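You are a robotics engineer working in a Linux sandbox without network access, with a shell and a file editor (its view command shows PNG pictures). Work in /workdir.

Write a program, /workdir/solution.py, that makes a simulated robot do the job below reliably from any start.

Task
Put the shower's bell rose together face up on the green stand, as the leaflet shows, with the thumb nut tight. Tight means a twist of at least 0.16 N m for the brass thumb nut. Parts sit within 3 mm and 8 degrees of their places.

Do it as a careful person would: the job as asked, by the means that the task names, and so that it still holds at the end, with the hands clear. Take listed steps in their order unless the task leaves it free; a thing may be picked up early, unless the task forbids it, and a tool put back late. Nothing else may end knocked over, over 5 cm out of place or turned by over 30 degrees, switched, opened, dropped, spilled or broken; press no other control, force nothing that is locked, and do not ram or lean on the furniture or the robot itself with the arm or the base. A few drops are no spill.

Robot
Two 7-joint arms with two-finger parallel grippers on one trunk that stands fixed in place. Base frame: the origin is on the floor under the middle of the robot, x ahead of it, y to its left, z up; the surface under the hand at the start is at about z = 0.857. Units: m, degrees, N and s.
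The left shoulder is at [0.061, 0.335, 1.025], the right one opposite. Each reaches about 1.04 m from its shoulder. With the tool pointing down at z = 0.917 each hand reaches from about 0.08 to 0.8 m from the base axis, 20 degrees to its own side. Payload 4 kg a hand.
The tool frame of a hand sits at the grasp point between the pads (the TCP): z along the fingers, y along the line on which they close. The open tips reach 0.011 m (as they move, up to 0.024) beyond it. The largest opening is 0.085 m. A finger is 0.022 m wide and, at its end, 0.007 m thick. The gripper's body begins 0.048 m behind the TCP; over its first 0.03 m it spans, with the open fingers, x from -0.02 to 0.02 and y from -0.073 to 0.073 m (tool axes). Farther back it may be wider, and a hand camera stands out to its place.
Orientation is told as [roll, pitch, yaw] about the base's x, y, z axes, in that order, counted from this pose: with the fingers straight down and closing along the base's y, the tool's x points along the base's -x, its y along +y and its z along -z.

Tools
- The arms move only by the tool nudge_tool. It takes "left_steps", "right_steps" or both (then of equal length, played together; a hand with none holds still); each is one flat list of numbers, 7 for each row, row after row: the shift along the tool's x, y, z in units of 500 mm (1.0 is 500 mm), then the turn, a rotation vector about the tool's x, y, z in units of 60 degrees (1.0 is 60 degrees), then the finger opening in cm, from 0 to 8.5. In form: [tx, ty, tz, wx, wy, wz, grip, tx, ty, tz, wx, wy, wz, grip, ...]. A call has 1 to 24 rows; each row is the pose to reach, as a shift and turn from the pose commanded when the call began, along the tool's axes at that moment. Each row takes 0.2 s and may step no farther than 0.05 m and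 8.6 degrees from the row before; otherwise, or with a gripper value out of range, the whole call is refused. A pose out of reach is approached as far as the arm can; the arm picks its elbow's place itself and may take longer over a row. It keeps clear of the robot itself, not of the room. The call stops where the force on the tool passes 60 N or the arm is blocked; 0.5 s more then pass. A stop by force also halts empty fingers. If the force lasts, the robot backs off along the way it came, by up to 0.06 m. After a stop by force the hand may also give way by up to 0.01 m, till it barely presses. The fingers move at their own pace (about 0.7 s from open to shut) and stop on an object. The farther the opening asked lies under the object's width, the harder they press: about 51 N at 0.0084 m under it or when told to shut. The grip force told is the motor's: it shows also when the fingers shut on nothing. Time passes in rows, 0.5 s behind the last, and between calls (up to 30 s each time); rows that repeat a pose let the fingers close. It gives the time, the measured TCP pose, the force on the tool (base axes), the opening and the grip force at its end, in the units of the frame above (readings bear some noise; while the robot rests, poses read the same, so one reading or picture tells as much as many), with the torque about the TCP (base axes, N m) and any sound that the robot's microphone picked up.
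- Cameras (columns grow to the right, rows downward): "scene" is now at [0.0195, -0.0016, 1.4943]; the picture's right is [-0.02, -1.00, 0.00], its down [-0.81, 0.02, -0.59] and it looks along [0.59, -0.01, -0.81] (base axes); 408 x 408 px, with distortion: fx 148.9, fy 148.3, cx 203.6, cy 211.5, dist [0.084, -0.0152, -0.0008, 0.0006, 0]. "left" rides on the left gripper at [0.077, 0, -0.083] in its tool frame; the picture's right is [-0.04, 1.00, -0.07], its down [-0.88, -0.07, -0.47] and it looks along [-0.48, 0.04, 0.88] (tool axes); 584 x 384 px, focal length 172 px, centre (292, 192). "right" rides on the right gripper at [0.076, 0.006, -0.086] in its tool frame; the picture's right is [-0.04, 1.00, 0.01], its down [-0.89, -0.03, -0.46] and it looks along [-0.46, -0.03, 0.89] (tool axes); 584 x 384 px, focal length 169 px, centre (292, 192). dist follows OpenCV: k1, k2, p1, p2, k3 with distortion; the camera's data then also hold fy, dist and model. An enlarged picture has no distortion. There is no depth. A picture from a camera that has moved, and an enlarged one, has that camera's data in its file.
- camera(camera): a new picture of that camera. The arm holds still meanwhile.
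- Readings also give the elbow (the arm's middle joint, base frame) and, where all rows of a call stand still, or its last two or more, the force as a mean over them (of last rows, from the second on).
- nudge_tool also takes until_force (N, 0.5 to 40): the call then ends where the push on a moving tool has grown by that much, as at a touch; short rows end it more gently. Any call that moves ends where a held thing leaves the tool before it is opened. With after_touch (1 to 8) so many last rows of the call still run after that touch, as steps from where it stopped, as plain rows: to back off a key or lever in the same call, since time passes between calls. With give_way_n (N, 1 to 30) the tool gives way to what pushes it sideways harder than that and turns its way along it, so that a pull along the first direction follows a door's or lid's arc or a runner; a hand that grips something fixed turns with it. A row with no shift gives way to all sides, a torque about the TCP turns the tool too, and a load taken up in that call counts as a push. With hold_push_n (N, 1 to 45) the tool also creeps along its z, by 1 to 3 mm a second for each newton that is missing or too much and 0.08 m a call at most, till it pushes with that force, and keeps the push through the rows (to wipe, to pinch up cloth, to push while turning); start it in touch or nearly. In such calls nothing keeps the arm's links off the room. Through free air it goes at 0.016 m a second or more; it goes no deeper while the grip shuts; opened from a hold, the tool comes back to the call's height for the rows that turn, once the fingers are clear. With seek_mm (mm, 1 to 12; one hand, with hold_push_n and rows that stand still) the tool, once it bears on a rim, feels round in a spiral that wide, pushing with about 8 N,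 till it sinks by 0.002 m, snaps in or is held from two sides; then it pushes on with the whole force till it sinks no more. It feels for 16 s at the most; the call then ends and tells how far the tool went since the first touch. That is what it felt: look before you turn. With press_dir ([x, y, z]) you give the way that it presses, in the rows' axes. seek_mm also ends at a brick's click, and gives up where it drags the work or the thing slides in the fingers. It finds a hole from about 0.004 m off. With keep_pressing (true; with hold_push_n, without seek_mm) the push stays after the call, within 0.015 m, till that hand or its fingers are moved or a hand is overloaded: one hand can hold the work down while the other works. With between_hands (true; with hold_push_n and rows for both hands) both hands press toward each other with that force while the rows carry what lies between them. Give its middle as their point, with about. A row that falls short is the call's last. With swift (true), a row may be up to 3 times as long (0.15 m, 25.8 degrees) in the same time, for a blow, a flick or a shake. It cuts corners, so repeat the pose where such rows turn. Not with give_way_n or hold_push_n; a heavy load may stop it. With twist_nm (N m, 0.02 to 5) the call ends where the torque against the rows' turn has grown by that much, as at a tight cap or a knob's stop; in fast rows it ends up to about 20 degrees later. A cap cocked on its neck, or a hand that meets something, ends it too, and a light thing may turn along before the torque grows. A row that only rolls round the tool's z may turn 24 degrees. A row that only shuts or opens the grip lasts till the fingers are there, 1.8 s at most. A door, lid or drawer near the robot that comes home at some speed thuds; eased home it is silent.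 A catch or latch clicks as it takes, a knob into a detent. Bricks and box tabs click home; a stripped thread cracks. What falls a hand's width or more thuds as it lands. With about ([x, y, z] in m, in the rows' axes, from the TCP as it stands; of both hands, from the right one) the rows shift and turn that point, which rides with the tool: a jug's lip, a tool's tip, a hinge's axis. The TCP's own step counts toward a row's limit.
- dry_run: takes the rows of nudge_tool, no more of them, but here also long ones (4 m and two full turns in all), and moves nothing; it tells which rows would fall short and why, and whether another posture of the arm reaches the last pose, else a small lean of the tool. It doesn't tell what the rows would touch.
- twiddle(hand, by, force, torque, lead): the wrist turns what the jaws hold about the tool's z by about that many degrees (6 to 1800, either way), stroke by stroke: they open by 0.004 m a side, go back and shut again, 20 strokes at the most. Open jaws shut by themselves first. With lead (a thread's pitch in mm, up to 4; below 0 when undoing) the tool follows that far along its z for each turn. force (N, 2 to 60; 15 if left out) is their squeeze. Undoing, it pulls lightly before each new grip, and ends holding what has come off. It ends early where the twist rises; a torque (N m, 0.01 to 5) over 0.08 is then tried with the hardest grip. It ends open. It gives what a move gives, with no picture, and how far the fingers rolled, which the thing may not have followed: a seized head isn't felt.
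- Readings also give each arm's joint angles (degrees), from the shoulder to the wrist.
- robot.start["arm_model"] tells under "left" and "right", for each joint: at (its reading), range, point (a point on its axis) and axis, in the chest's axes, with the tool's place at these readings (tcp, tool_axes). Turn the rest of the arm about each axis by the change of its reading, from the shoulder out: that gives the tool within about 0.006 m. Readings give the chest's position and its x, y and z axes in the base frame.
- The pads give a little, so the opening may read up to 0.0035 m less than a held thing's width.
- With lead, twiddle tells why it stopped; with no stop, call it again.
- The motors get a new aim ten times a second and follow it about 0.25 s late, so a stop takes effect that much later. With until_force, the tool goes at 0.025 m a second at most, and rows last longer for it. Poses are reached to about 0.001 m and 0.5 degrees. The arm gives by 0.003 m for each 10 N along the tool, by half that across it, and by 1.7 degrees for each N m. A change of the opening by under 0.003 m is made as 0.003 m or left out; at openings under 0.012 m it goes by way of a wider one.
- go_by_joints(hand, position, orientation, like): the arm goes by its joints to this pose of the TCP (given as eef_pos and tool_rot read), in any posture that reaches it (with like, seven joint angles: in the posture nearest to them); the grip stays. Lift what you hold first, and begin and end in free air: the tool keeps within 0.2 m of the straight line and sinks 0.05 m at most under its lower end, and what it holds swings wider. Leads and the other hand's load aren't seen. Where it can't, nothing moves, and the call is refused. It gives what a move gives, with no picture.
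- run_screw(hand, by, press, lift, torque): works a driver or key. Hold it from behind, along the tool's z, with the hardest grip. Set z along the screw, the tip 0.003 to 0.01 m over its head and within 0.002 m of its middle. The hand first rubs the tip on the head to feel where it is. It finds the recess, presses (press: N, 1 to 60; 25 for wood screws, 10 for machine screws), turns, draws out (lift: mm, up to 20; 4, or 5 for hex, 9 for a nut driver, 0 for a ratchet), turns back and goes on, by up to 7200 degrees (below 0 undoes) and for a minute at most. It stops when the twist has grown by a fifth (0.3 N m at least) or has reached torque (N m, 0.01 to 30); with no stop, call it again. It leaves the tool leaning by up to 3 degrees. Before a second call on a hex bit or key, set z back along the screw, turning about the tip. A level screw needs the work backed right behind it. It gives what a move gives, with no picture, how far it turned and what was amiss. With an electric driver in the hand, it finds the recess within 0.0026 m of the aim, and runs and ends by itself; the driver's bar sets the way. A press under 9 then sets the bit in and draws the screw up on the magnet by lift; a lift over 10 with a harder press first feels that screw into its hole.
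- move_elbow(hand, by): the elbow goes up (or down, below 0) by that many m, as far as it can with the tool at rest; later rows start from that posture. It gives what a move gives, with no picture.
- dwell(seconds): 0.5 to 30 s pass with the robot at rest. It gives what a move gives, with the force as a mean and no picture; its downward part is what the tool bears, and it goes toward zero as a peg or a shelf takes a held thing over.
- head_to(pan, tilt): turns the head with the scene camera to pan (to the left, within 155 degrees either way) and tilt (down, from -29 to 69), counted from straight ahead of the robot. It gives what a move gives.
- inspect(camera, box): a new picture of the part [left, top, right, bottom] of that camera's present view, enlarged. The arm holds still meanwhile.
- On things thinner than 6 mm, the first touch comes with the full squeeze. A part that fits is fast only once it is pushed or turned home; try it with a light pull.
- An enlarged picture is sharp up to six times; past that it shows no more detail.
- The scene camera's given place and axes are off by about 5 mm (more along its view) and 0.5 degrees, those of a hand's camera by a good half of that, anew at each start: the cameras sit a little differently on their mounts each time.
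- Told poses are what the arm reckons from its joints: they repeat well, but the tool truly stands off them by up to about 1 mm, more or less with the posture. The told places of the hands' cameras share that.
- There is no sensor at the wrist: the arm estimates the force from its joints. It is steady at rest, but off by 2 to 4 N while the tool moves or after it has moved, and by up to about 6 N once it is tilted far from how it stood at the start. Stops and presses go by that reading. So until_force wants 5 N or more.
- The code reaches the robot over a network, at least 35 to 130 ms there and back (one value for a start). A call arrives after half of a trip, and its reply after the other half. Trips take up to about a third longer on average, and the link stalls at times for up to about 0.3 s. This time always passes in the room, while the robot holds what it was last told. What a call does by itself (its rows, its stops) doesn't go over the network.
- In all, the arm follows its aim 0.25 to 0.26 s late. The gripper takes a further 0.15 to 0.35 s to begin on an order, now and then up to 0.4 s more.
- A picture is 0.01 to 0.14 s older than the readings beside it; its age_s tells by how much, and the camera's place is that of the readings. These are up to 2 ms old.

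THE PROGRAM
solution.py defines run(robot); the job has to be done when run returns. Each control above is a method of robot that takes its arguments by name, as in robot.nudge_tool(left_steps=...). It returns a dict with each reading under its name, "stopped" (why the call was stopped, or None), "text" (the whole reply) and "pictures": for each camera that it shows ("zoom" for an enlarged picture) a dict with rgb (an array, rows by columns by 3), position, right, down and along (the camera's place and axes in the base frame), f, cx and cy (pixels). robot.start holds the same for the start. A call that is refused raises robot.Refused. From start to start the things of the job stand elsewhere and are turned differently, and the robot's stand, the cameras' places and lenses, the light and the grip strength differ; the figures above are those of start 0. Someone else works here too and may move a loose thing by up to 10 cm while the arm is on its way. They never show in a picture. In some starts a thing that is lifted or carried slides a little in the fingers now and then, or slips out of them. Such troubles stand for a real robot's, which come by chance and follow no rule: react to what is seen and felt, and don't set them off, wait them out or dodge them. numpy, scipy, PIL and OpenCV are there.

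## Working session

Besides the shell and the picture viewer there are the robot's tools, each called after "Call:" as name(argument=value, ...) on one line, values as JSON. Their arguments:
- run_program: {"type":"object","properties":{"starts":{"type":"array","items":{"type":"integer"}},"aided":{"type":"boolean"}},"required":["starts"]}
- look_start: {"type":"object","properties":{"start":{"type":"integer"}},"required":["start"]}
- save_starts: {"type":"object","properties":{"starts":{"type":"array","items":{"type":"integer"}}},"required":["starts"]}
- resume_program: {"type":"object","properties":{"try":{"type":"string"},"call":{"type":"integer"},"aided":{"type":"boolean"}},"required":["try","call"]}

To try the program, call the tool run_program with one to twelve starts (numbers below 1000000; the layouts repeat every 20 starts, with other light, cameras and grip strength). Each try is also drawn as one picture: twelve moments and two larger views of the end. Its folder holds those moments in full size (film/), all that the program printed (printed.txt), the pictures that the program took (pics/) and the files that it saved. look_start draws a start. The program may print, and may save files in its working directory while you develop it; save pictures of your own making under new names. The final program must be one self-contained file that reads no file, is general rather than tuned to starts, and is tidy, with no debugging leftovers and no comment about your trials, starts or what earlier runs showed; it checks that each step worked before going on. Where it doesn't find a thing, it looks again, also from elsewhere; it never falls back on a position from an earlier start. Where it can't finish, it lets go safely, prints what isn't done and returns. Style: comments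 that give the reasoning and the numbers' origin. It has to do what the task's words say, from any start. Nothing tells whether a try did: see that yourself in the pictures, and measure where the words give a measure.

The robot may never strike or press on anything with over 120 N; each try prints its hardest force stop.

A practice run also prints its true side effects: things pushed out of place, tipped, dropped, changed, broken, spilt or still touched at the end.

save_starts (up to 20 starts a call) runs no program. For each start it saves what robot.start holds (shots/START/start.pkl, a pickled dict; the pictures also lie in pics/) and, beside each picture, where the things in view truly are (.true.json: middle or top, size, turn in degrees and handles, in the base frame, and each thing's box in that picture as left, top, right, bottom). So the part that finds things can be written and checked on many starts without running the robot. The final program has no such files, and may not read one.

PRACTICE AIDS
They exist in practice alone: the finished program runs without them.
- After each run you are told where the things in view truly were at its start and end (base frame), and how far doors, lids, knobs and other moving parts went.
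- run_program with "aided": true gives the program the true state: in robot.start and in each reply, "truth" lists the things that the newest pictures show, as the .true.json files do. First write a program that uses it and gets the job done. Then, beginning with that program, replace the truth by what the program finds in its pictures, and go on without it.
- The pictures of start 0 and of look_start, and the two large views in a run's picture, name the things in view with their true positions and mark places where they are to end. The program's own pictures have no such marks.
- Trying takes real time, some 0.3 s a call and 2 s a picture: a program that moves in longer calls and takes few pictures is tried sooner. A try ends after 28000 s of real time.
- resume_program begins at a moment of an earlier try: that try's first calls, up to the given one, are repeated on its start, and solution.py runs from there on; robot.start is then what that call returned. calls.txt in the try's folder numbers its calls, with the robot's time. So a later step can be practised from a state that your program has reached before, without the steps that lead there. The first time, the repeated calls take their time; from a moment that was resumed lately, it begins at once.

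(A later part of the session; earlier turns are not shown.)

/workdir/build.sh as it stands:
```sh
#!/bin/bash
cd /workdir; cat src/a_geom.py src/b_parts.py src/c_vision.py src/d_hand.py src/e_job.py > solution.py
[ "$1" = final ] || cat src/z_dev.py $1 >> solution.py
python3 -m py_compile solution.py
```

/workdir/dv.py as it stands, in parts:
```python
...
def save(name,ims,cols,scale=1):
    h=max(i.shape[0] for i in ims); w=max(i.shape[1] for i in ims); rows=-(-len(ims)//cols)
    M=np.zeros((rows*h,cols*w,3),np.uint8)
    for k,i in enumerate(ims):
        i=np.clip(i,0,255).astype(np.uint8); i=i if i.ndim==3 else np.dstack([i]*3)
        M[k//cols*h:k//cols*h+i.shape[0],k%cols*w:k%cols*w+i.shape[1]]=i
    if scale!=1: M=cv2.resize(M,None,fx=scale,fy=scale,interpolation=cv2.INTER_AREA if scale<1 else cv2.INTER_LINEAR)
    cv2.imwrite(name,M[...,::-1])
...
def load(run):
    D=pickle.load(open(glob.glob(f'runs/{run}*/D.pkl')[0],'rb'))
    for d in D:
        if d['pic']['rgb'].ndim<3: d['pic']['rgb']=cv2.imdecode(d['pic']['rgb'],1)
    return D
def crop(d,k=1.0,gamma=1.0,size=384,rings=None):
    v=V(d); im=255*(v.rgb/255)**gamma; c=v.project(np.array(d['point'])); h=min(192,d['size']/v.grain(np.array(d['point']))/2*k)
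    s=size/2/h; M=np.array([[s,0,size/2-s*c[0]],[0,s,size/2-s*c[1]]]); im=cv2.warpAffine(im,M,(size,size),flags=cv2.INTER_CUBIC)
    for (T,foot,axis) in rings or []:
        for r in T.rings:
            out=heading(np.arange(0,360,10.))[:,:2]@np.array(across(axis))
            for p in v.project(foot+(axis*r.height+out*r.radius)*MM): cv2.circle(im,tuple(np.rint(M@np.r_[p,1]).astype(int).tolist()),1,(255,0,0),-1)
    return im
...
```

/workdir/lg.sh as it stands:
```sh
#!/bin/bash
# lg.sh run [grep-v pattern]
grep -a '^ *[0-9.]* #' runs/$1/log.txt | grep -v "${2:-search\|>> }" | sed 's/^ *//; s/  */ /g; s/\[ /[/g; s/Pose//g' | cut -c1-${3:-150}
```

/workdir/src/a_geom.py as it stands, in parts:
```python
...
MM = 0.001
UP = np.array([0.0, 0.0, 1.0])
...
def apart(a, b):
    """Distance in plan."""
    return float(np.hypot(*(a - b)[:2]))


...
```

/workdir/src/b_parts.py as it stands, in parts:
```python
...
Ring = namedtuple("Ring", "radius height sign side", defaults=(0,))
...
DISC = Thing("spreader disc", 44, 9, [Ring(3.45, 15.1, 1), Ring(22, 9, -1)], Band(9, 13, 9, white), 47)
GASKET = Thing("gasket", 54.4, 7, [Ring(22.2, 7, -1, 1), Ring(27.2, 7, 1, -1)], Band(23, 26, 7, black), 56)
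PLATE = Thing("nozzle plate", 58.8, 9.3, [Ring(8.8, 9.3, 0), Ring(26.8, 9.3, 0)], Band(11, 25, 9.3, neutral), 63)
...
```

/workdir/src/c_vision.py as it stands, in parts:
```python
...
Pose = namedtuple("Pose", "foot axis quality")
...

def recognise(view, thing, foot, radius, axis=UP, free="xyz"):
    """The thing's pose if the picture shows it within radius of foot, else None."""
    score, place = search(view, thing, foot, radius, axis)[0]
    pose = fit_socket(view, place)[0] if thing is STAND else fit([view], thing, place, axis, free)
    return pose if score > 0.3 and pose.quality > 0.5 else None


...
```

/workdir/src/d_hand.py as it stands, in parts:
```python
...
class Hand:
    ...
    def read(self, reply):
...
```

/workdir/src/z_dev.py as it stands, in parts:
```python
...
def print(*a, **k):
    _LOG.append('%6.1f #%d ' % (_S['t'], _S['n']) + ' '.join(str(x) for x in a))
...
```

```bash
cd /workdir && cat src/e_job.py
```

```text
# ---------------------------------------------------------------- the job

TABLE = 0.86            # m; only where the first look begins, the stand then gives the real height
BOARD = 6 * MM          # the board's face over the table
SOCKET_TOP = 32 * MM    # over the table
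SOCKET_DEPTH = 11.5 * MM
CRUISE = 0.14           # TCP over the table: the fingertips pass 15 mm over the stud of the mounted bell
WORK_YAW = -90          # the hand's camera is on the side away from the tall leaflet
GASKET_WALL = 24.5 * MM # from the gasket's middle to the TCP when it is held by its wall
TORQUE = 0.22           # N m; 0.16 is asked for, and the stand begins to turn at about 0.5


class Job:
    def __init__(self, robot):
        self.robot = robot
        self.hand = Hand(robot, "right")
        self.table = TABLE
        self.known = {}         # name -> where the thing's foot was last seen
        self.holder = None      # where the bell stood on the board
        self.mounted = False

    def get_ready(self):
        left, hand = Hand(self.robot, "left"), self.hand
        left.move(np.r_[left.pos[:2], max(left.pos[2], 1.17)])
        left.move([0.28, 0.42, 1.2], yaw=30)
        hand.move(np.r_[hand.pos[:2], max(hand.pos[2], 1.17)])
        hand.move([0.4, -0.1, 1.19])
        hand.take_posture(np.array([0.4, -0.08, 1.17]), -20)

    def level(self, thing):
        if thing is STAND:
            return self.table + SOCKET_TOP
        if thing is BELL and self.mounted:
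            return self.table + SOCKET_TOP - SOCKET_DEPTH
        return self.table + BOARD

    def travel(self, pos, yaw):
        hand = self.hand
        hand.rise(min(pos[2], self.table + CRUISE))
        hand.move(pos, yaw, hand.stretch(pos), rest=2)

    def go_over(self, foot, yaw=WORK_YAW):
        """Put the camera nearly straight over that place: 37 mm off, the fingers hide nothing."""
        self.travel(np.r_[foot[:2], self.table + CRUISE] - attitude(yaw)[:, 0] * 37 * MM, yaw)

    def sight(self, thing, foot, radius=15 * MM, **options):
        view = self.hand.look(foot + UP * thing.height * MM, thing.width * MM + 2 * radius)
        return recognise(view, thing, foot, radius, **options)

    def survey(self, thing):
        for x, y, yaw in ((0.4, -0.08, -20), (0.33, 0.05, -170), (0.36, -0.25, -170)):
            self.hand.rise(self.table + CRUISE)
            self.hand.move(np.array([x, y, self.table + 0.3]), yaw, np.zeros(3), 0.085, rest=2)
            middle = np.r_[(self.hand.pos + self.hand.axes[:, 0] * 0.03)[:2], self.level(thing)]
            view = self.hand.look(middle, 0.5)
            for _, place in search(view, thing, middle, 0.45):
                score, place = search(self.hand.look(place + UP * thing.height * MM, 0.1), thing, place, 8 * MM)[0]
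                if score > 0.4:
                    yield place

    def find(self, thing):
        """Bring the camera over the thing and give its pose."""
        def places():
            if thing.name in self.known:
                yield self.known[thing.name]
            yield from self.survey(thing)

        for place in places():
            self.go_over(place)
            pose = self.sight(thing, place)
            if not pose:
                place = search(self.hand.look(place, 0.3), thing, place, 0.12)[0][1]
                self.go_over(place)
                pose = self.sight(thing, place)
            if pose:
                self.known[thing.name] = pose.foot
                return pose
        raise GiveUp(f"I cannot find the {thing.name}")

    def calibrate(self):
        hand = self.hand
        for _ in range(3):
            top, views = self.find(STAND).foot, []
            for yaw, back, height in ((-110, 0, 0.15), (-40, 0.04, 0.15), (-40, 0.04, 0.075), (-40, -0.01, 0.075),
                                      (-220, 0.04, 0.075), (-220, -0.01, 0.075), (-220, 0.04, 0.15)):
                hand.move(top + UP * height - attitude(yaw)[:, 0] * back, yaw, opening=0.085, rest=3)
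                views.append(hand.look(top, 0.07))
            pose, error = fit_camera(views, top)
            if pose.quality < 0.7:
                continue
            # The fingertips, 27 mm apart, both land on the socket's top: that gives the camera's height.
            hand.move(pose.foot + UP * 0.05, WORK_YAW, opening=27 * MM)
            reach = finger_reach(hand.gap)
            hand.move(pose.foot + UP * (reach + 8 * MM), pace=0.02)
            left = hand.lower(pose.foot[2] + reach - 8 * MM)
            error[2] = pose.foot[2] - (hand.pos[2] - reach)
            print("calib", pose, error, left)
            hand.rise(self.table + CRUISE)
            if left > 1.5 * MM:
                hand.error = error
                self.known[STAND.name] = pose.foot - UP * error[2]
                self.table = self.known[STAND.name][2] - SOCKET_TOP
                return
        raise GiveUp("I cannot measure the stand")

    def note_places(self):
        hand = self.hand
        hand.move(np.array([0.4, -0.02, self.table + 0.3]), -20, opening=0.085, rest=2)
        middle = np.array([0.38, 0, self.table + BOARD])
        view = hand.look(middle, 0.42)
        for thing in (BELL, LIMITER, SCREEN, DISC, GASKET, PLATE, NUT):
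            self.known[thing.name] = search(view, thing, middle, 0.35)[0][1]

    def grasps(self, thing, foot, opening):
        """The ways to take hold, as (yaw, offset of the TCP), those with room for the fingers first."""
        hand = self.hand
        if thing is BELL:
            return [(WORK_YAW, np.zeros(3))]
        room = free_ground(hand.look(foot, 0.16), thing, foot, self.holder)
        options = []
        for yaw in np.arange(-330, -25, 5) + 5 * round(hand.bearing(foot) / 5):
            x, y = attitude(yaw).T[:2]
            for sides in ([-1], [1]) if thing is GASKET else ([-1, 1],):
                shift = sides[0] * GASKET_WALL if thing is GASKET else 0
                # A finger is 22 mm wide, and 11 mm thick at the height of the parts' tops.
                outward = np.linspace(thing.width / 2 * MM + 3 * MM, abs(shift) + opening / 2 + 11 * MM, 7)
                points = np.array([foot + x * a + y * b * side
                                   for a in np.linspace(-11, 11, 7) * MM for b in outward for side in sides])
                options.append((min(room(points).min(), 9 * MM) / MM - abs(yaw - WORK_YAW) / 100, yaw, y * shift))
        options.sort(key=lambda option: -option[0])
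        print("grasp", options[0])
        return [option[1:] for option in options]

    def pick(self, thing):
        """Take the thing up. Gives its pose in tool axes, or None if the fingers came up empty."""
        hand = self.hand
        hand.move(opening=0.085)
        foot = self.find(thing).foot
        width = 5 * MM if thing is GASKET else thing.width * MM
        opening = width + (12 if thing in (BELL, GASKET) else 8) * MM
        tips = {BELL.name: 48, NUT.name: 6}.get(thing.name, 1.5) * MM
        yaw, shift = self.grasps(thing, foot, opening)[0]
        first = hand.look(foot + UP * thing.height * MM, (thing.width + 20) * MM)
        grip = foot + shift + UP * (tips + finger_reach(width))
        hand.move(np.r_[grip[:2], hand.aim[2]], yaw, rest=0)
        hand.move(grip + UP * 0.04, lean=np.zeros(3), rest=2)
        second = hand.look(foot + UP * thing.height * MM, (thing.width + 20) * MM)
        pose = fit([first, second], thing, foot)
        if pose.quality < 0.55:
            hand.rise(self.table + CRUISE)
            return None
        foot = pose.foot
        if thing is BELL:
            self.holder = foot
        grip = foot + shift + UP * (tips + finger_reach(width))
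        hand.move(opening=opening, rest=3)
        hand.move_exactly(grip + UP * (thing.height * MM - tips + 4 * MM))
        if hand.lower(grip[2]) > 2 * MM:
            hand.rise(self.table + CRUISE)
            return None
        hand.move(opening=0, rest=2)
        held = Pose(hand.axes.T @ (foot - hand.pos), hand.axes.T @ UP, 1)
        if abs(hand.gap - width) > 3.5 * MM:
            hand.move(opening=opening, rest=2)
            hand.rise(self.table + CRUISE)
            return None
        hand.move(hand.aim[:3] + UP * 25 * MM, pace=0.01)
        return self.in_hand(thing, held)

    def in_hand(self, thing, held):
        """Measure how the thing lies in the fingers now; None if it is no longer there."""
        hand = self.hand
        if hand.gap < 2 * MM:
            return None
        foot, axis = hand.pos + hand.axes @ held.foot, hand.axes @ held.axis
        view = hand.look(foot + axis * thing.height * MM, (thing.width + 20) * MM)
        pose = recognise(view, thing, foot, 10 * MM, axis, "xyzab")
        if not pose:
            return None
        if np.linalg.norm(swing(pose.axis, axis)) < np.radians(2):
            pose = fit([view], thing, pose.foot, axis)
        return Pose(hand.axes.T @ (pose.foot - hand.pos), hand.axes.T @ pose.axis, pose.quality)

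    def present(self, held, foot, yaw=WORK_YAW):
        """The hand's position, yaw and lean that put the held thing upright with its foot there."""
        lean = swing(attitude(yaw) @ held.axis, UP)
        return foot - turn(lean) @ attitude(yaw) @ held.foot, yaw, lean

    def carry(self, thing, held):
        """Bring the held thing over its place. Gives the foot of the stand or bell under it."""
        hand, base = self.hand, STAND if thing is BELL else BELL
        entry = UP * (0 if thing is BELL else STUD)
        for _ in range(3):
            below = self.known[base.name]
            foot = hand.pos + hand.axes @ held.foot
            over = below + entry + UP * 20 * MM
            if apart(foot, below) > 0.1:
                hand.move(*self.present(held, over + unit((foot - below) * [1, 1, 0]) * 0.1), pace=0.03, rest=0)
            else:
                hand.move(np.r_[hand.aim[:2], self.present(held, over)[0][2]], pace=0.02, rest=0)
            pos, yaw, lean = self.present(held, over)
            hand.move(np.r_[below[:2], pos[2]] - attitude(yaw)[:, 0] * 37 * MM + (pos - over) * [1, 1, 0], yaw, lean, pace=0.03, rest=2)
            pose = self.measure(base, below)
            if pose:
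                self.known[base.name] = pose.foot
                return pose.foot
            self.known[base.name] = search(hand.look(below, 0.3), base, below, 0.12)[0][1]
        return None

    def measure(self, base, foot):
        view = self.hand.look(foot + UP * base.height * MM, 0.085)
        return recognise(view, base, foot, 12 * MM, free="xy")

    def aim(self, thing, held, foot):
        """Hold the thing's foot at that point, measuring it anew until it has stopped shifting."""
        for _ in range(4):
            self.hand.move_exactly(*self.present(held, foot))
            before, held = held, self.in_hand(thing, held)
            if not held or (np.linalg.norm(held.foot - before.foot) < 0.5 * MM and held.axis @ before.axis > 0.9995):
                break
        return held

    def seat_bell(self, held, top):
        hand = self.hand
        for sweep in range(3):
            for yaw in WORK_YAW + (-1) ** sweep * np.arange(-30, 33, 4) + sweep:
                hand.move_exactly(*self.present(held, top + UP * 1.5 * MM, yaw))
                left = hand.lower(self.present(held, top - UP * (SOCKET_DEPTH + MM), yaw)[0][2], 7)
                print("twist", yaw, round(left / MM, 1))
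                if left < 3 * MM:
                    return True
        return False

    def put(self, thing, held):
        hand = self.hand
        for _ in range(4):
            below = self.carry(thing, held)
            if below is None:
                raise GiveUp("lost the stand")
            entry = below + UP * (0 if thing is BELL else STUD)
            hand.move(*self.present(held, entry + UP * 20 * MM), pace=0.02, rest=0)
            held = self.aim(thing, held, below + UP * 66 * MM if thing is GASKET else entry + UP * 4 * MM)
            if not held:
                return False
            if thing is BELL:
                done = self.seat_bell(held, below)
            else:
                # The fingertips stay 1.5 mm over the bell's rim; the stud guides the part the rest of the way.
                goal = max(below[2] + 61.5 * MM + finger_reach(hand.gap),
                           self.present(held, below + UP * (thing.seat - 1) * MM)[0][2])
                left = hand.lower(goal)
                depth = entry[2] - (hand.pos + hand.axes @ held.foot)[2]
                print("depth", depth, left)
                done = depth > {NUT.name: 1.5, GASKET.name: 20}.get(thing.name, 8) * MM
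            if done:
                if thing is not NUT:
                    hand.move(opening=hand.gap + (12 if thing is BELL else 4.5) * MM, rest=3)
                    hand.rise(self.table + CRUISE)
                return True
        return False

    def is_seated(self, thing):
        hand = self.hand
        hand.move(opening=0.085, rest=0)
        below = self.known[BELL.name]
        if thing is BELL:
            below = self.known[STAND.name] - UP * SOCKET_DEPTH
        views = []
        for back in (0, 70 * MM):
            self.travel(np.r_[below[:2], self.table + CRUISE] - attitude(WORK_YAW)[:, 0] * back, WORK_YAW)
            views.append(hand.look(below + UP * 0.06, 0.085))
        bell = recognise(views[1], BELL, below, 12 * MM)
        if bell:
            bell = fit(views, BELL, bell.foot, free="xyzab")
        pass
        if thing is BELL:
            self.mounted = bool(bell and abs(bell.foot[2] - below[2]) < 2.5 * MM)
            if self.mounted:
                self.known[BELL.name] = bell.foot
            return self.mounted
        seat = below + UP * thing.seat * MM
        pose = recognise(views[1], thing, seat, 6 * MM)
        if pose:
            pose = fit(views, thing, pose.foot, free="xyzab")
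        print("seated", thing.name, pose and ((pose.foot - seat) / MM).round(1))
        return bool(pose and np.linalg.norm(pose.foot - seat) < 3 * MM)

    def tighten(self):
        hand = self.hand
        axis = hand.pos.copy()
        first = hand.bearing(axis) - 90
        stops = 0
        for _ in range(25):
            reply = hand.read(self.robot.twiddle(hand="right", by=180, force=15, torque=TORQUE, lead=1.0))
            hand.yaw += 360 * round((hand.joints[0] - hand.joints[2] + hand.joints[6] - 180 - hand.yaw) / 360)
            hand.adopt()
            hand.opening = hand.gap
            print("twiddle", hand.pos, hand.yaw, hand.joints, reply["text"].split("\n")[-3:])
            stops = stops + 1 if reply["stopped"] else 0
            if stops == 2:
                break
            hand.move(np.r_[axis[:2], hand.pos[2]], first, np.zeros(3))
        hand.move(np.r_[axis[:2], hand.pos[2]], WORK_YAW, np.zeros(3))
        hand.rise(self.table + CRUISE)

    def assemble(self):
        self.get_ready()
        self.calibrate()
        self.note_places()
        for thing in (BELL, LIMITER, SCREEN, DISC, GASKET, PLATE, NUT):
            for _ in range(4):
                held = self.pick(thing)
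                if held and self.put(thing, held):
                    if thing is NUT:
                        self.tighten()
                    if not self.is_seated(thing):
                        print("NOT SEATED", thing.name)
                    break
                self.hand.rise(self.table + CRUISE)
            else:
                raise GiveUp(f"the {thing.name} is not in place")


def run(robot):
    try:
        Job(robot).assemble()
        print("Done.")
    except GiveUp as reason:
        print("Not done:", reason)
```

```bash
cd /workdir && ./lg.sh 019_start33 'zzzz' 200 | tail -30; echo; ./lg.sh 019_start38 'zzzz' 200 | tail -40; ls runs | tail -8; ls start0/pics
```

```text
242.6 #202 search v47 gasket r 15 [(0.65, '[494.3 96.4 874.9]'), (0.0, '[477.3 79.4 874.9]')]
242.6 #202 fit [v47] gasket xyz ([494. 96.6 875.3] ax[0. 0.] q0.78) TRUE [494, 96] z[875, 882] yaw111 tilt0
242.6 #202 << find gasket ([494. 96.6 875.3] ax[0. 0.] q0.78) gap 85.1
242.6 #203 grasp (np.float64(9.0), np.int64(-90), array([-0.0245, -0. , -0. ]))
245.2 #207 fit [v49,v50] gasket xyz ([494. 96.6 875.4] ax[0. 0.] q0.74) TRUE [494, 96] z[875, 882] yaw111 tilt0
255.3 #214 >> /pick:gasket/in_hand:gasket joints [58. 45. 25. 64. -18. 74. 55.]
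255.3 #215 search v51 gasket r 10 [(0.49, '[492.4 97.9 900.8]'), (0.0, '[483.6 86.3 900.8]')]
255.3 #215 fit [v51] gasket xyzab ([493. 97. 900.1] ax[-0.7 0.5] q0.60) TRUE [493, 97] z[900, 907] yaw113 tilt0
255.3 #215 fit [v51] gasket xyz ([492.5 97.9 901.2] ax[0. -0.1] q0.58) TRUE [493, 97] z[900, 907] yaw113 tilt0
255.3 #215 << in_hand gasket ([0.9 22.4 25.5] ax[0. 0.1] q0.58) gap 6.4
255.3 #215 << pick gasket ([0.9 22.4 25.5] ax[0. 0.1] q0.58) gap 6.4
255.3 #215 >> /put:gasket joints [58. 45. 25. 64. -18. 74. 55.]
255.3 #215 >> /put:gasket/carry:gasket joints [58. 45. 25. 64. -18. 74. 55.]
259.8 #217 >> /put:gasket/carry:gasket/measure:bell joints [37. 10. 33. 103. -6. 68. 87.]
259.8 #218 search v52 bell r 12 [(0.28, '[438.8 -231.6 888.8]'), (0.0, '[426.3 -244.1 888.8]')]
259.8 #218 fit [v52] bell xy ([438.8 -231.6 888.8] ax[0. 0.] q0.78) TRUE [438, -232] z[889, 969] yaw-115 tilt0
259.8 #218 << measure bell None gap 6.4
259.8 #219 search v53 bell r 120 [(0.25, '[438.8 -231.6 888.8]'), (0.22, '[454.9 -300. 888.8]')]
262.1 #221 >> /put:gasket/carry:gasket/measure:bell joints [37. 10. 33. 103. -6. 68. 87.]
262.1 #222 search v54 bell r 12 [(0.28, '[438.8 -231.6 888.8]'), (0.0, '[426.3 -244.1 888.8]')]
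262.1 #222 fit [v54] bell xy ([438.8 -231.6 888.8] ax[0. 0.] q0.76) TRUE [438, -232] z[889, 969] yaw-115 tilt0
262.1 #222 << measure bell None gap 6.4
262.1 #223 search v55 bell r 120 [(0.25, '[438. -231.6 888.8]'), (0.22, '[454.9 -299.3 888.8]')]
264.4 #225 >> /put:gasket/carry:gasket/measure:bell joints [37. 10. 33. 103. -6. 68. 87.]
264.4 #226 search v56 bell r 12 [(0.28, '[438.8 -231.6 888.8]'), (0.0, '[425.5 -244.1 888.8]')]
264.4 #226 fit [v56] bell xy ([438.8 -231.6 888.8] ax[0. 0.] q0.76) TRUE [438, -232] z[889, 969] yaw-115 tilt0
264.4 #226 << measure bell None gap 6.4
264.4 #227 search v57 bell r 120 [(0.25, '[438.8 -231.6 888.8]'), (0.23, '[454.9 -300. 888.8]')]
264.4 #227 << carry gasket None gap 6.4
264.4 #227 Not done: lost the stand

154.3 #126 fit [v32] grit screen xyzab ([367.6 100.1 894. ] ax[-0. -0.1] q0.79) TRUE [368, 100] z[894, 903] yaw5 tilt0
154.3 #126 << in_hand grit screen None gap 30.0
154.3 #126 << pick grit screen None gap 30.0
155.9 #127 >> /pick:screen joints [73. 34. 34. 72. -18. 79. -20.]
157.7 #128 >> /pick:screen/find:screen joints [73. 34. 34. 72. -18. 79. -20.]
160.4 #130 search v33 grit screen r 15 [(0.66, '[367.8 100.2 868.9]'), (0.01, '[377.5 88.6 868.9]')]
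160.4 #130 fit [v33] grit screen xyz ([368. 100.1 869. ] ax[0. 0.] q1.00) TRUE [368, 100] z[868, 877] yaw6 tilt0
160.4 #130 << find grit screen ([368. 100.1 869. ] ax[0. 0.] q1.00) gap 85.0
160.4 #131 grasp (np.float64(8.3), np.int64(-160), array([0., -0., 0.]))
164.4 #135 fit [v35,v36] grit screen xyz ([367.9 99.8 868.6] ax[0. 0.] q0.82) TRUE [368, 100] z[868, 877] yaw6 tilt0
172.9 #140 >> /pick:screen/in_hand:screen joints [73. 38. 33. 81. -22. 67. -17.]
172.9 #141 search v37 grit screen r 10 [(0.28, '[367.8 99.8 893.9]'), (0.0, '[357.7 90.1 893.9]')]
172.9 #141 fit [v37] grit screen xyzab ([367.8 99.9 893.9] ax[-0.1 -0.2] q0.78) TRUE [368, 100] z[894, 903] yaw6 tilt0
172.9 #141 << in_hand grit screen None gap 30.0
172.9 #141 << pick grit screen None gap 30.0
174.5 #142 >> /pick:screen joints [73. 34. 35. 72. -19. 80. -19.]
176.3 #143 >> /pick:screen/find:screen joints [73. 34. 35. 72. -19. 80. -19.]
179.0 #145 search v38 grit screen r 15 [(0.67, '[368. 100.1 869. ]'), (0.0, '[352.6 84.7 869. ]')]
179.0 #145 fit [v38] grit screen xyz ([367.9 100. 868.8] ax[0. 0.] q1.00) TRUE [368, 100] z[868, 877] yaw6 tilt0
179.0 #145 << find grit screen ([367.9 100. 868.8] ax[0. 0.] q1.00) gap 85.0
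179.0 #146 grasp (np.float64(8.3), np.int64(-160), array([0., -0., 0.]))
183.0 #150 fit [v40,v41] grit screen xyz ([367.8 99.9 869.1] ax[0. 0.] q1.00) TRUE [368, 100] z[868, 877] yaw6 tilt0
192.2 #156 >> /pick:screen/in_hand:screen joints [73. 38. 33. 81. -21. 67. -18.]
192.2 #157 search v42 grit screen r 10 [(0.28, '[367.6 100.1 893.5]'), (0.0, '[357.5 89.6 893.5]')]
192.2 #157 fit [v42] grit screen xyzab ([367.5 100.1 893.1] ax[-0.2 -0.1] q0.74) TRUE [367, 100] z[893, 902] yaw6 tilt0
192.2 #157 << in_hand grit screen None gap 30.0
192.2 #157 << pick grit screen None gap 30.0
193.8 #158 >> /pick:screen joints [73. 34. 35. 72. -19. 80. -20.]
195.6 #159 >> /pick:screen/find:screen joints [73. 34. 35. 72. -19. 80. -20.]
198.3 #161 search v43 grit screen r 15 [(0.68, '[368.2 100. 868.8]'), (0.01, '[357.7 110.8 868.8]')]
198.3 #161 fit [v43] grit screen xyz ([368.3 100. 868.7] ax[0. 0.] q1.00) TRUE [368, 100] z[868, 877] yaw9 tilt0
198.3 #161 << find grit screen ([368.3 100. 868.7] ax[0. 0.] q1.00) gap 85.0
198.3 #162 grasp (np.float64(8.3), np.int64(-160), array([0., -0., 0.]))
202.3 #166 fit [v45,v46] grit screen xyz ([368.3 99.7 868.7] ax[0. 0.] q0.71) TRUE [368, 100] z[868, 877] yaw9 tilt0
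211.9 #172 >> /pick:screen/in_hand:screen joints [73. 38. 33. 81. -22. 67. -17.]
211.9 #173 search v47 grit screen r 10 [(0.27, '[368.5 99.7 894.2]'), (0.0, '[358.3 89.2 894.2]')]
211.9 #173 fit [v47] grit screen xyzab ([368.2 99.7 894.1] ax[-0.1 -0.2] q0.77) TRUE [368, 100] z[894, 903] yaw9 tilt0
211.9 #173 << in_hand grit screen None gap 30.0
211.9 #173 << pick grit screen None gap 30.0
213.6 #174 Not done: the grit screen is not in place
016_start26
016_start27
016_start28
016_start29
017_start45
018_start45
019_start33
019_start38
000_left.json
000_left.png
000_right.json
000_right.png
000_scene.json
000_scene.png
```

View /workdir/start0/pics/000_scene.png

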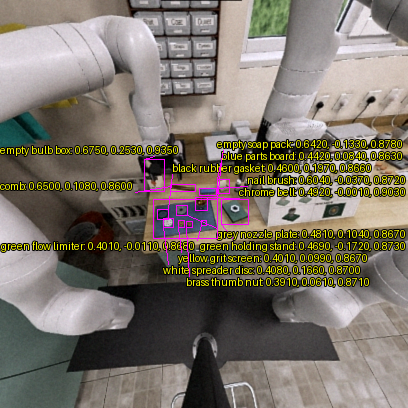

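```bash
cd /workdir && cat > /tmp/s.py <<'E'
exec(open('dv.py').read())
A=load('019_start33'); B=load('019_start38')
save('pics/m.png',[crop(B[37]),crop(B[38]),crop(A[51]),crop(A[52]),crop(A[46]),crop(A[45]),crop(A[44]),crop(A[43])],4)
print([ (i,d['tag']) for i,d in enumerate(A)][38:53])
E
python3 /tmp/s.py
```

```text
[(38, '/pick:disc/find:disc'), (39, '/pick:disc'), (40, '/pick:disc'), (41, '/pick:disc'), (42, '/pick:disc/in_hand:disc'), (43, '/put:disc/carry:disc/measure:bell'), (44, '/put:disc/in_hand:disc'), (45, '/is_seated:disc'), (46, '/is_seated:disc'), (47, '/pick:gasket/find:gasket'), (48, '/pick:gasket'), (49, '/pick:gasket'), (50, '/pick:gasket'), (51, '/pick:gasket/in_hand:gasket'), (52, '/put:gasket/carry:gasket/measure:bell')]
```

View /workdir/pics/m.png

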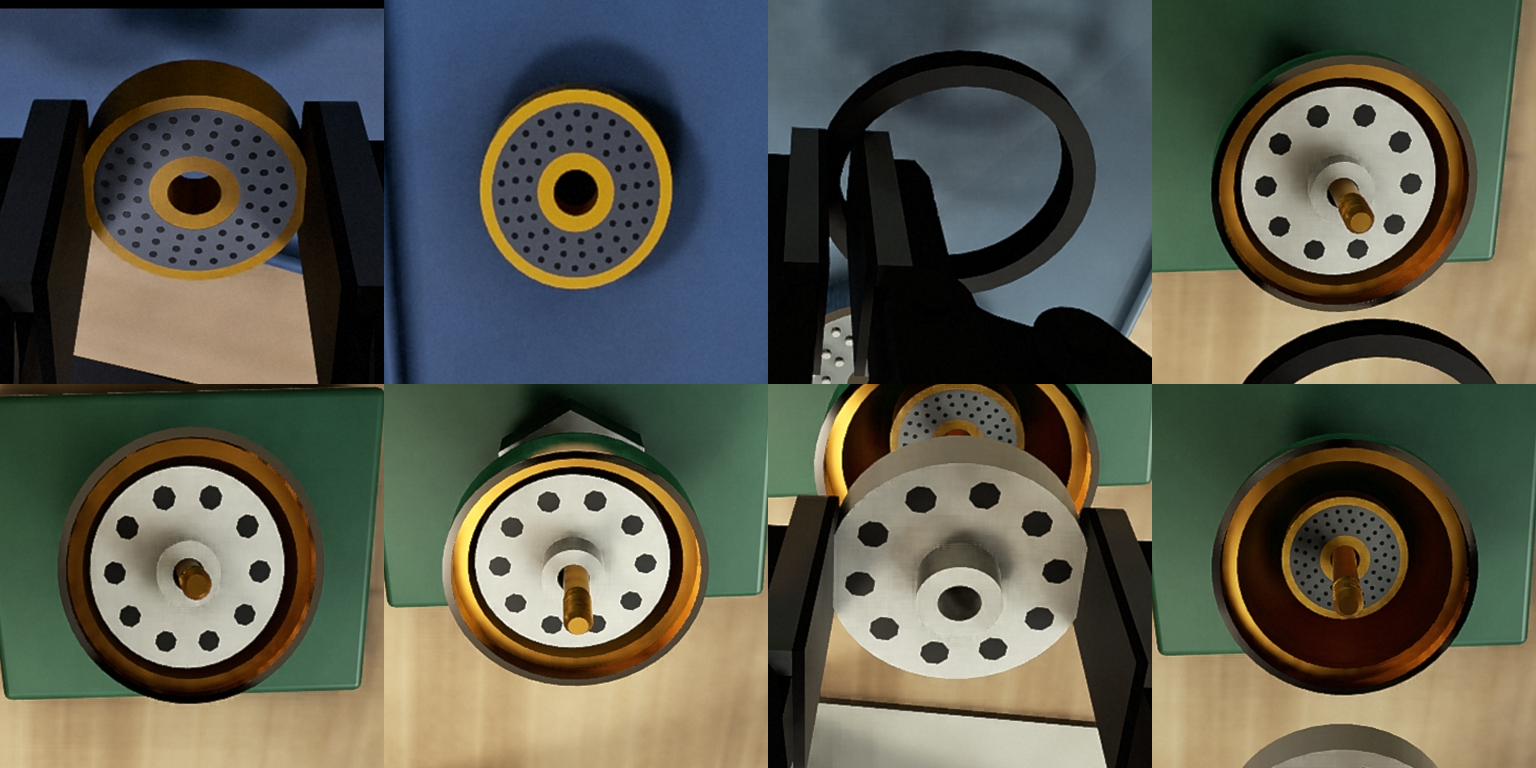

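```bash
cd /workdir && python3 - <<'E'
import re
p='src/c_vision.py'; s=open(p).read()
s=s.replace('''def recognise(view, thing, foot, radius, axis=UP, free="xyz"):''','''def recognise(view, thing, foot, radius, axis=UP, free="xyz", least=0.3):''').replace("score > 0.3 and pose.quality > 0.5","score > least and pose.quality > 0.45")
open(p,'w').write(s)
p='src/b_parts.py'; s=open(p).read()
s=s.replace("Ring(22.2, 7, -1, 1), Ring(27.2, 7, 1, -1)","Ring(22.6, 7, -1, 1), Ring(27.0, 7, 1, -1)").replace('"gasket", 54.4','"gasket", 54')
open(p,'w').write(s)
p='src/e_job.py'; s=open(p).read()
s=s.replace('''10 * MM, axis, "xyzab")''','''10 * MM, axis, "xyzab", 0.1)''')
s=s.replace('''        return recognise(view, base, foot, 12 * MM, free="xy")''','''        if self.top in (GASKET, PLATE):
            top = DISC if self.top is GASKET else PLATE
            recognise(view, base, foot, 12 * MM, free="xy", least=0.1)
            pose = recognise(view, top, foot + UP * top.seat * MM, 12 * MM, free="xy", least=0.1)
            return pose and Pose(foot if apart(foot, pose.foot) < 1.5 * MM else pose.foot - UP * top.seat * MM, UP, 1)
        return recognise(view, base, foot, 12 * MM, free="xy", least=0.1)''')
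s=s.replace("        self.mounted = False\n","        self.mounted = False\n        self.top = None\n")
s=s.replace('''                        print("NOT SEATED", thing.name)
''','''                        print("NOT SEATED", thing.name)
                    self.top = thing
''')
s=s.replace("pose = recognise(views[1], thing, seat, 6 * MM)","pose = recognise(views[1], thing, seat, 6 * MM, least=0.1)")
open(p,'w').write(s)
E
./build.sh
```

```text
(no output)
```

Call:
run_program(starts=[33,38,41], aided=true)

```text
start 33: the program ran to its end; ended at 561 s after 348 calls; force stops 0; side effects: none; picture: runs/020_start33/film.png
truly, at the start (base frame, m): green holding stand middle [0.438, -0.231, 0.885], turned -174.0 degrees; chrome bell middle [0.488, -0.072, 0.915], turned -122.0 degrees; green flow limiter middle [0.382, -0.084, 0.88], turned 106.0 degrees; yellow grit screen middle [0.402, 0.072, 0.879], turned 152.0 degrees; white spreader disc middle [0.425, 0.116, 0.882], turned 17.0 degrees; black rubber gasket middle [0.494, 0.096, 0.878], turned 111.0 degrees; grey nozzle plate middle [0.488, 0.013, 0.879], turned 53.0 degrees; brass thumb nut middle [0.393, -0.018, 0.882], turned -130.0 degrees; blue parts board middle [0.461, 0.023, 0.875], turned -98.0 degrees; comb middle [0.619, 0.064, 0.872], turned 94.0 degrees; mini shower gel bottle flip top middle [0.605, -0.267, 0.943], turned to -0.0 degrees (shut 0.0, open 150.0); empty bulb box middle [0.699, 0.187, 0.947], turned -99.0 degrees; mini shower gel bottle flip top middle [0.602, -0.316, 0.943], turned to -0.0 degrees (shut 0.0, open 150.0); mini shower gel bottle flip top middle [0.604, -0.366, 0.943], turned to -0.0 degrees (shut 0.0, open 150.0); nail brush middle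 [0.624, -0.085, 0.884], turned 60.0 degrees; mini shower gel bottle middle [0.605, -0.267, 0.903], turned -90.0 degrees
truly, at the end (base frame, m): green holding stand middle [0.438, -0.231, 0.885], turned -174.0 degrees; chrome bell middle [0.438, -0.231, 0.929], turned -114.0 degrees; green flow limiter middle [0.439, -0.231, 0.922], turned 31.0 degrees; yellow grit screen middle [0.437, -0.231, 0.931], turned -130.0 degrees; white spreader disc middle [0.439, -0.231, 0.943], turned -46.0 degrees; black rubber gasket middle [0.438, -0.231, 0.948], turned 112.0 degrees; grey nozzle plate middle [0.438, -0.231, 0.956], turned 53.0 degrees; brass thumb nut middle [0.438, -0.231, 0.968], turned 132.0 degrees; mini shower gel bottle flip top middle [0.602, -0.316, 0.943], turned to -0.0 degrees (shut 0.0, open 150.0); mini shower gel bottle flip top middle [0.605, -0.267, 0.943], turned to -0.0 degrees (shut 0.0, open 150.0); mini shower gel bottle flip top middle [0.604, -0.366, 0.943], turned to -0.0 degrees (shut 0.0, open 150.0); mini shower gel bottle middle [0.603, -0.316, 0.903], turned -90.0 degrees; mini shower gel bottle middle [0.605, -0.267, 0.903], turned -90.0 degrees; mini shower gel bottle middle [0.605, -0.366, 0.903], turned -90.0 degrees; boxed guest soap middle [0.603, -0.442, 0.877], turned -93.0 degrees; empty soap pack middle [0.635, -0.194, 0.89], turned -70.0 degrees
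truly, parts that move: mini shower gel bottle flip top turns from 0 (shut) to 150 (open) degrees: -0 at the start, -0 to -0 on the way, -0 at the end; mini shower gel bottle flip top turns from 0 (shut) to 150 (open) degrees: -0 at the start, -0 to -0 on the way, -0 at the end; mini shower gel bottle flip top turns from 0 (shut) to 150 (open) degrees: -0 at the start, -0 to -0 on the way, -0 at the end; left top bench drawer slides from 0 (shut) to 400 (open) mm: 0 at the start, 0 to 0 on the way, 0 at the end; mini shower gel bottle flip top turns from 0 (shut) to 150 (open) degrees: -0 at the start, -0 to -0 on the way, -0 at the end
 286.9 #250 NOT SEATED gasket
 560.9 #348 NOT SEATED thumb nut
 560.9 #348 Done.

start 38: the program ran to its end; ended at 520 s after 314 calls; force stops 0; side effects: none; picture: runs/020_start38/film.png
truly, at the start (base frame, m): green holding stand middle [0.463, -0.169, 0.878], turned 3.0 degrees; chrome bell middle [0.47, 0.0, 0.908], turned 6.0 degrees; green flow limiter middle [0.36, -0.017, 0.873], turned -7.0 degrees; yellow grit screen middle [0.368, 0.1, 0.873], turned 5.0 degrees; white spreader disc middle [0.4, 0.19, 0.876], turned -44.0 degrees; black rubber gasket middle [0.462, 0.099, 0.872], turned -91.0 degrees; grey nozzle plate middle [0.479, 0.188, 0.873], turned 12.0 degrees; brass thumb nut middle [0.388, 0.031, 0.876], turned 152.0 degrees; mini shower gel bottle flip top middle [0.611, -0.216, 0.937], turned to -0.0 degrees (shut 0.0, open 150.0); mini shower gel bottle flip top middle [0.612, -0.265, 0.937], turned to -0.0 degrees (shut 0.0, open 150.0); mini shower gel bottle flip top middle [0.616, -0.315, 0.937], turned to -0.0 degrees (shut 0.0, open 150.0); blue parts board middle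 [0.429, 0.089, 0.868], turned -89.0 degrees; mini shower gel bottle middle [0.612, -0.216, 0.897], turned -87.0 degrees; mini shower gel bottle middle [0.612, -0.265, 0.897], turned -87.0 degrees; mini shower gel bottle middle [0.617, -0.315, 0.897], turned -87.0 degrees; empty soap pack middle [0.637, -0.141, 0.884], turned -67.0 degrees
truly, at the end (base frame, m): green holding stand middle [0.463, -0.169, 0.878], turned 3.0 degrees; chrome bell middle [0.463, -0.168, 0.922], turned 3.0 degrees; green flow limiter middle [0.463, -0.169, 0.915], turned 87.0 degrees; yellow grit screen middle [0.463, -0.169, 0.925], turned 78.0 degrees; white spreader disc middle [0.462, -0.168, 0.937], turned -43.0 degrees; black rubber gasket middle [0.462, -0.169, 0.942], turned -89.0 degrees; grey nozzle plate middle [0.463, -0.168, 0.95], turned 69.0 degrees; brass thumb nut middle [0.463, -0.168, 0.962], turned 126.0 degrees; mini shower gel bottle flip top middle [0.611, -0.216, 0.937], turned to -0.0 degrees (shut 0.0, open 150.0); mini shower gel bottle flip top middle [0.612, -0.265, 0.937], turned to -0.0 degrees (shut 0.0, open 150.0); mini shower gel bottle flip top middle [0.616, -0.315, 0.937], turned to -0.0 degrees (shut 0.0, open 150.0); mini shower gel bottle middle [0.612, -0.216, 0.897], turned -87.0 degrees; mini shower gel bottle middle [0.612, -0.265, 0.897], turned -87.0 degrees; mini shower gel bottle middle [0.617, -0.315, 0.897], turned -87.0 degrees; empty soap pack middle [0.637, -0.141, 0.884], turned -67.0 degrees; boxed guest soap middle [0.619, -0.39, 0.87], turned -90.0 degrees
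truly, parts that move: mini shower gel bottle flip top turns from 0 (shut) to 150 (open) degrees: -0 at the start, -0 to -0 on the way, -0 at the end; mini shower gel bottle flip top turns from 0 (shut) to 150 (open) degrees: -0 at the start, -0 to -0 on the way, -0 at the end; mini shower gel bottle flip top turns from 0 (shut) to 150 (open) degrees: -0 at the start, -0 to -0 on the way, -0 at the end; left top bench drawer slides from 0 (shut) to 400 (open) mm: 0 at the start, 0 to 0 on the way, 0 at the end; mini shower gel bottle flip top turns from 0 (shut) to 150 (open) degrees: -0 at the start, -0 to -0 on the way, -0 at the end
 249.0 #217 NOT SEATED gasket
 519.5 #314 Done.

start 41: the program ran to its end; ended at 218 s after 190 calls; force stops 0; side effects: none; picture: runs/020_start41/film.png
truly, at the start (base frame, m): green holding stand middle [0.351, -0.135, 0.881], turned -10.0 degrees; chrome bell middle [0.369, 0.007, 0.911], turned -112.0 degrees; green flow limiter middle [0.291, 0.008, 0.876], turned -58.0 degrees; yellow grit screen middle [0.262, 0.118, 0.876], turned -128.0 degrees; white spreader disc middle [0.277, 0.171, 0.879], turned -169.0 degrees; black rubber gasket middle [0.344, 0.2, 0.875], turned -174.0 degrees; grey nozzle plate middle [0.338, 0.089, 0.876], turned 51.0 degrees; brass thumb nut middle [0.262, 0.074, 0.879], turned -16.0 degrees; mini shower gel bottle flip top middle [0.511, -0.161, 0.94], turned to -0.0 degrees (shut 0.0, open 150.0); mini shower gel bottle flip top middle [0.514, -0.21, 0.94], turned to -0.0 degrees (shut 0.0, open 150.0); mini shower gel bottle flip top middle [0.521, -0.259, 0.94], turned to -0.0 degrees (shut 0.0, open 150.0); mini shower gel bottle middle [0.512, -0.161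, 0.9], turned -84.0 degrees; mini shower gel bottle middle [0.515, -0.21, 0.9], turned -84.0 degrees; mini shower gel bottle middle [0.522, -0.259, 0.9], turned -84.0 degrees; empty bulb box middle [0.554, 0.302, 0.943], turned -93.0 degrees; comb middle [0.488, 0.17, 0.868], turned 100.0 degrees
truly, at the end (base frame, m): 
truly, parts that move: mini shower gel bottle flip top turns from 0 (shut) to 150 (open) degrees: -0 at the start, -0 to -0 on the way, -0 at the end; mini shower gel bottle flip top turns from 0 (shut) to 150 (open) degrees: -0 at the start, -0 to -0 on the way, -0 at the end; mini shower gel bottle flip top turns from 0 (shut) to 150 (open) degrees: -0 at the start, -0 to -0 on the way, -0 at the end; left top bench drawer slides from 0 (shut) to 400 (open) mm: 0 at the start, 0 to 0 on the way, 0 at the end; mini shower gel bottle flip top turns from 0 (shut) to 150 (open) degrees: -0 at the start, -0 to -0 on the way, -0 at the end
 217.4 #190 Not done: I cannot find the gasket
```

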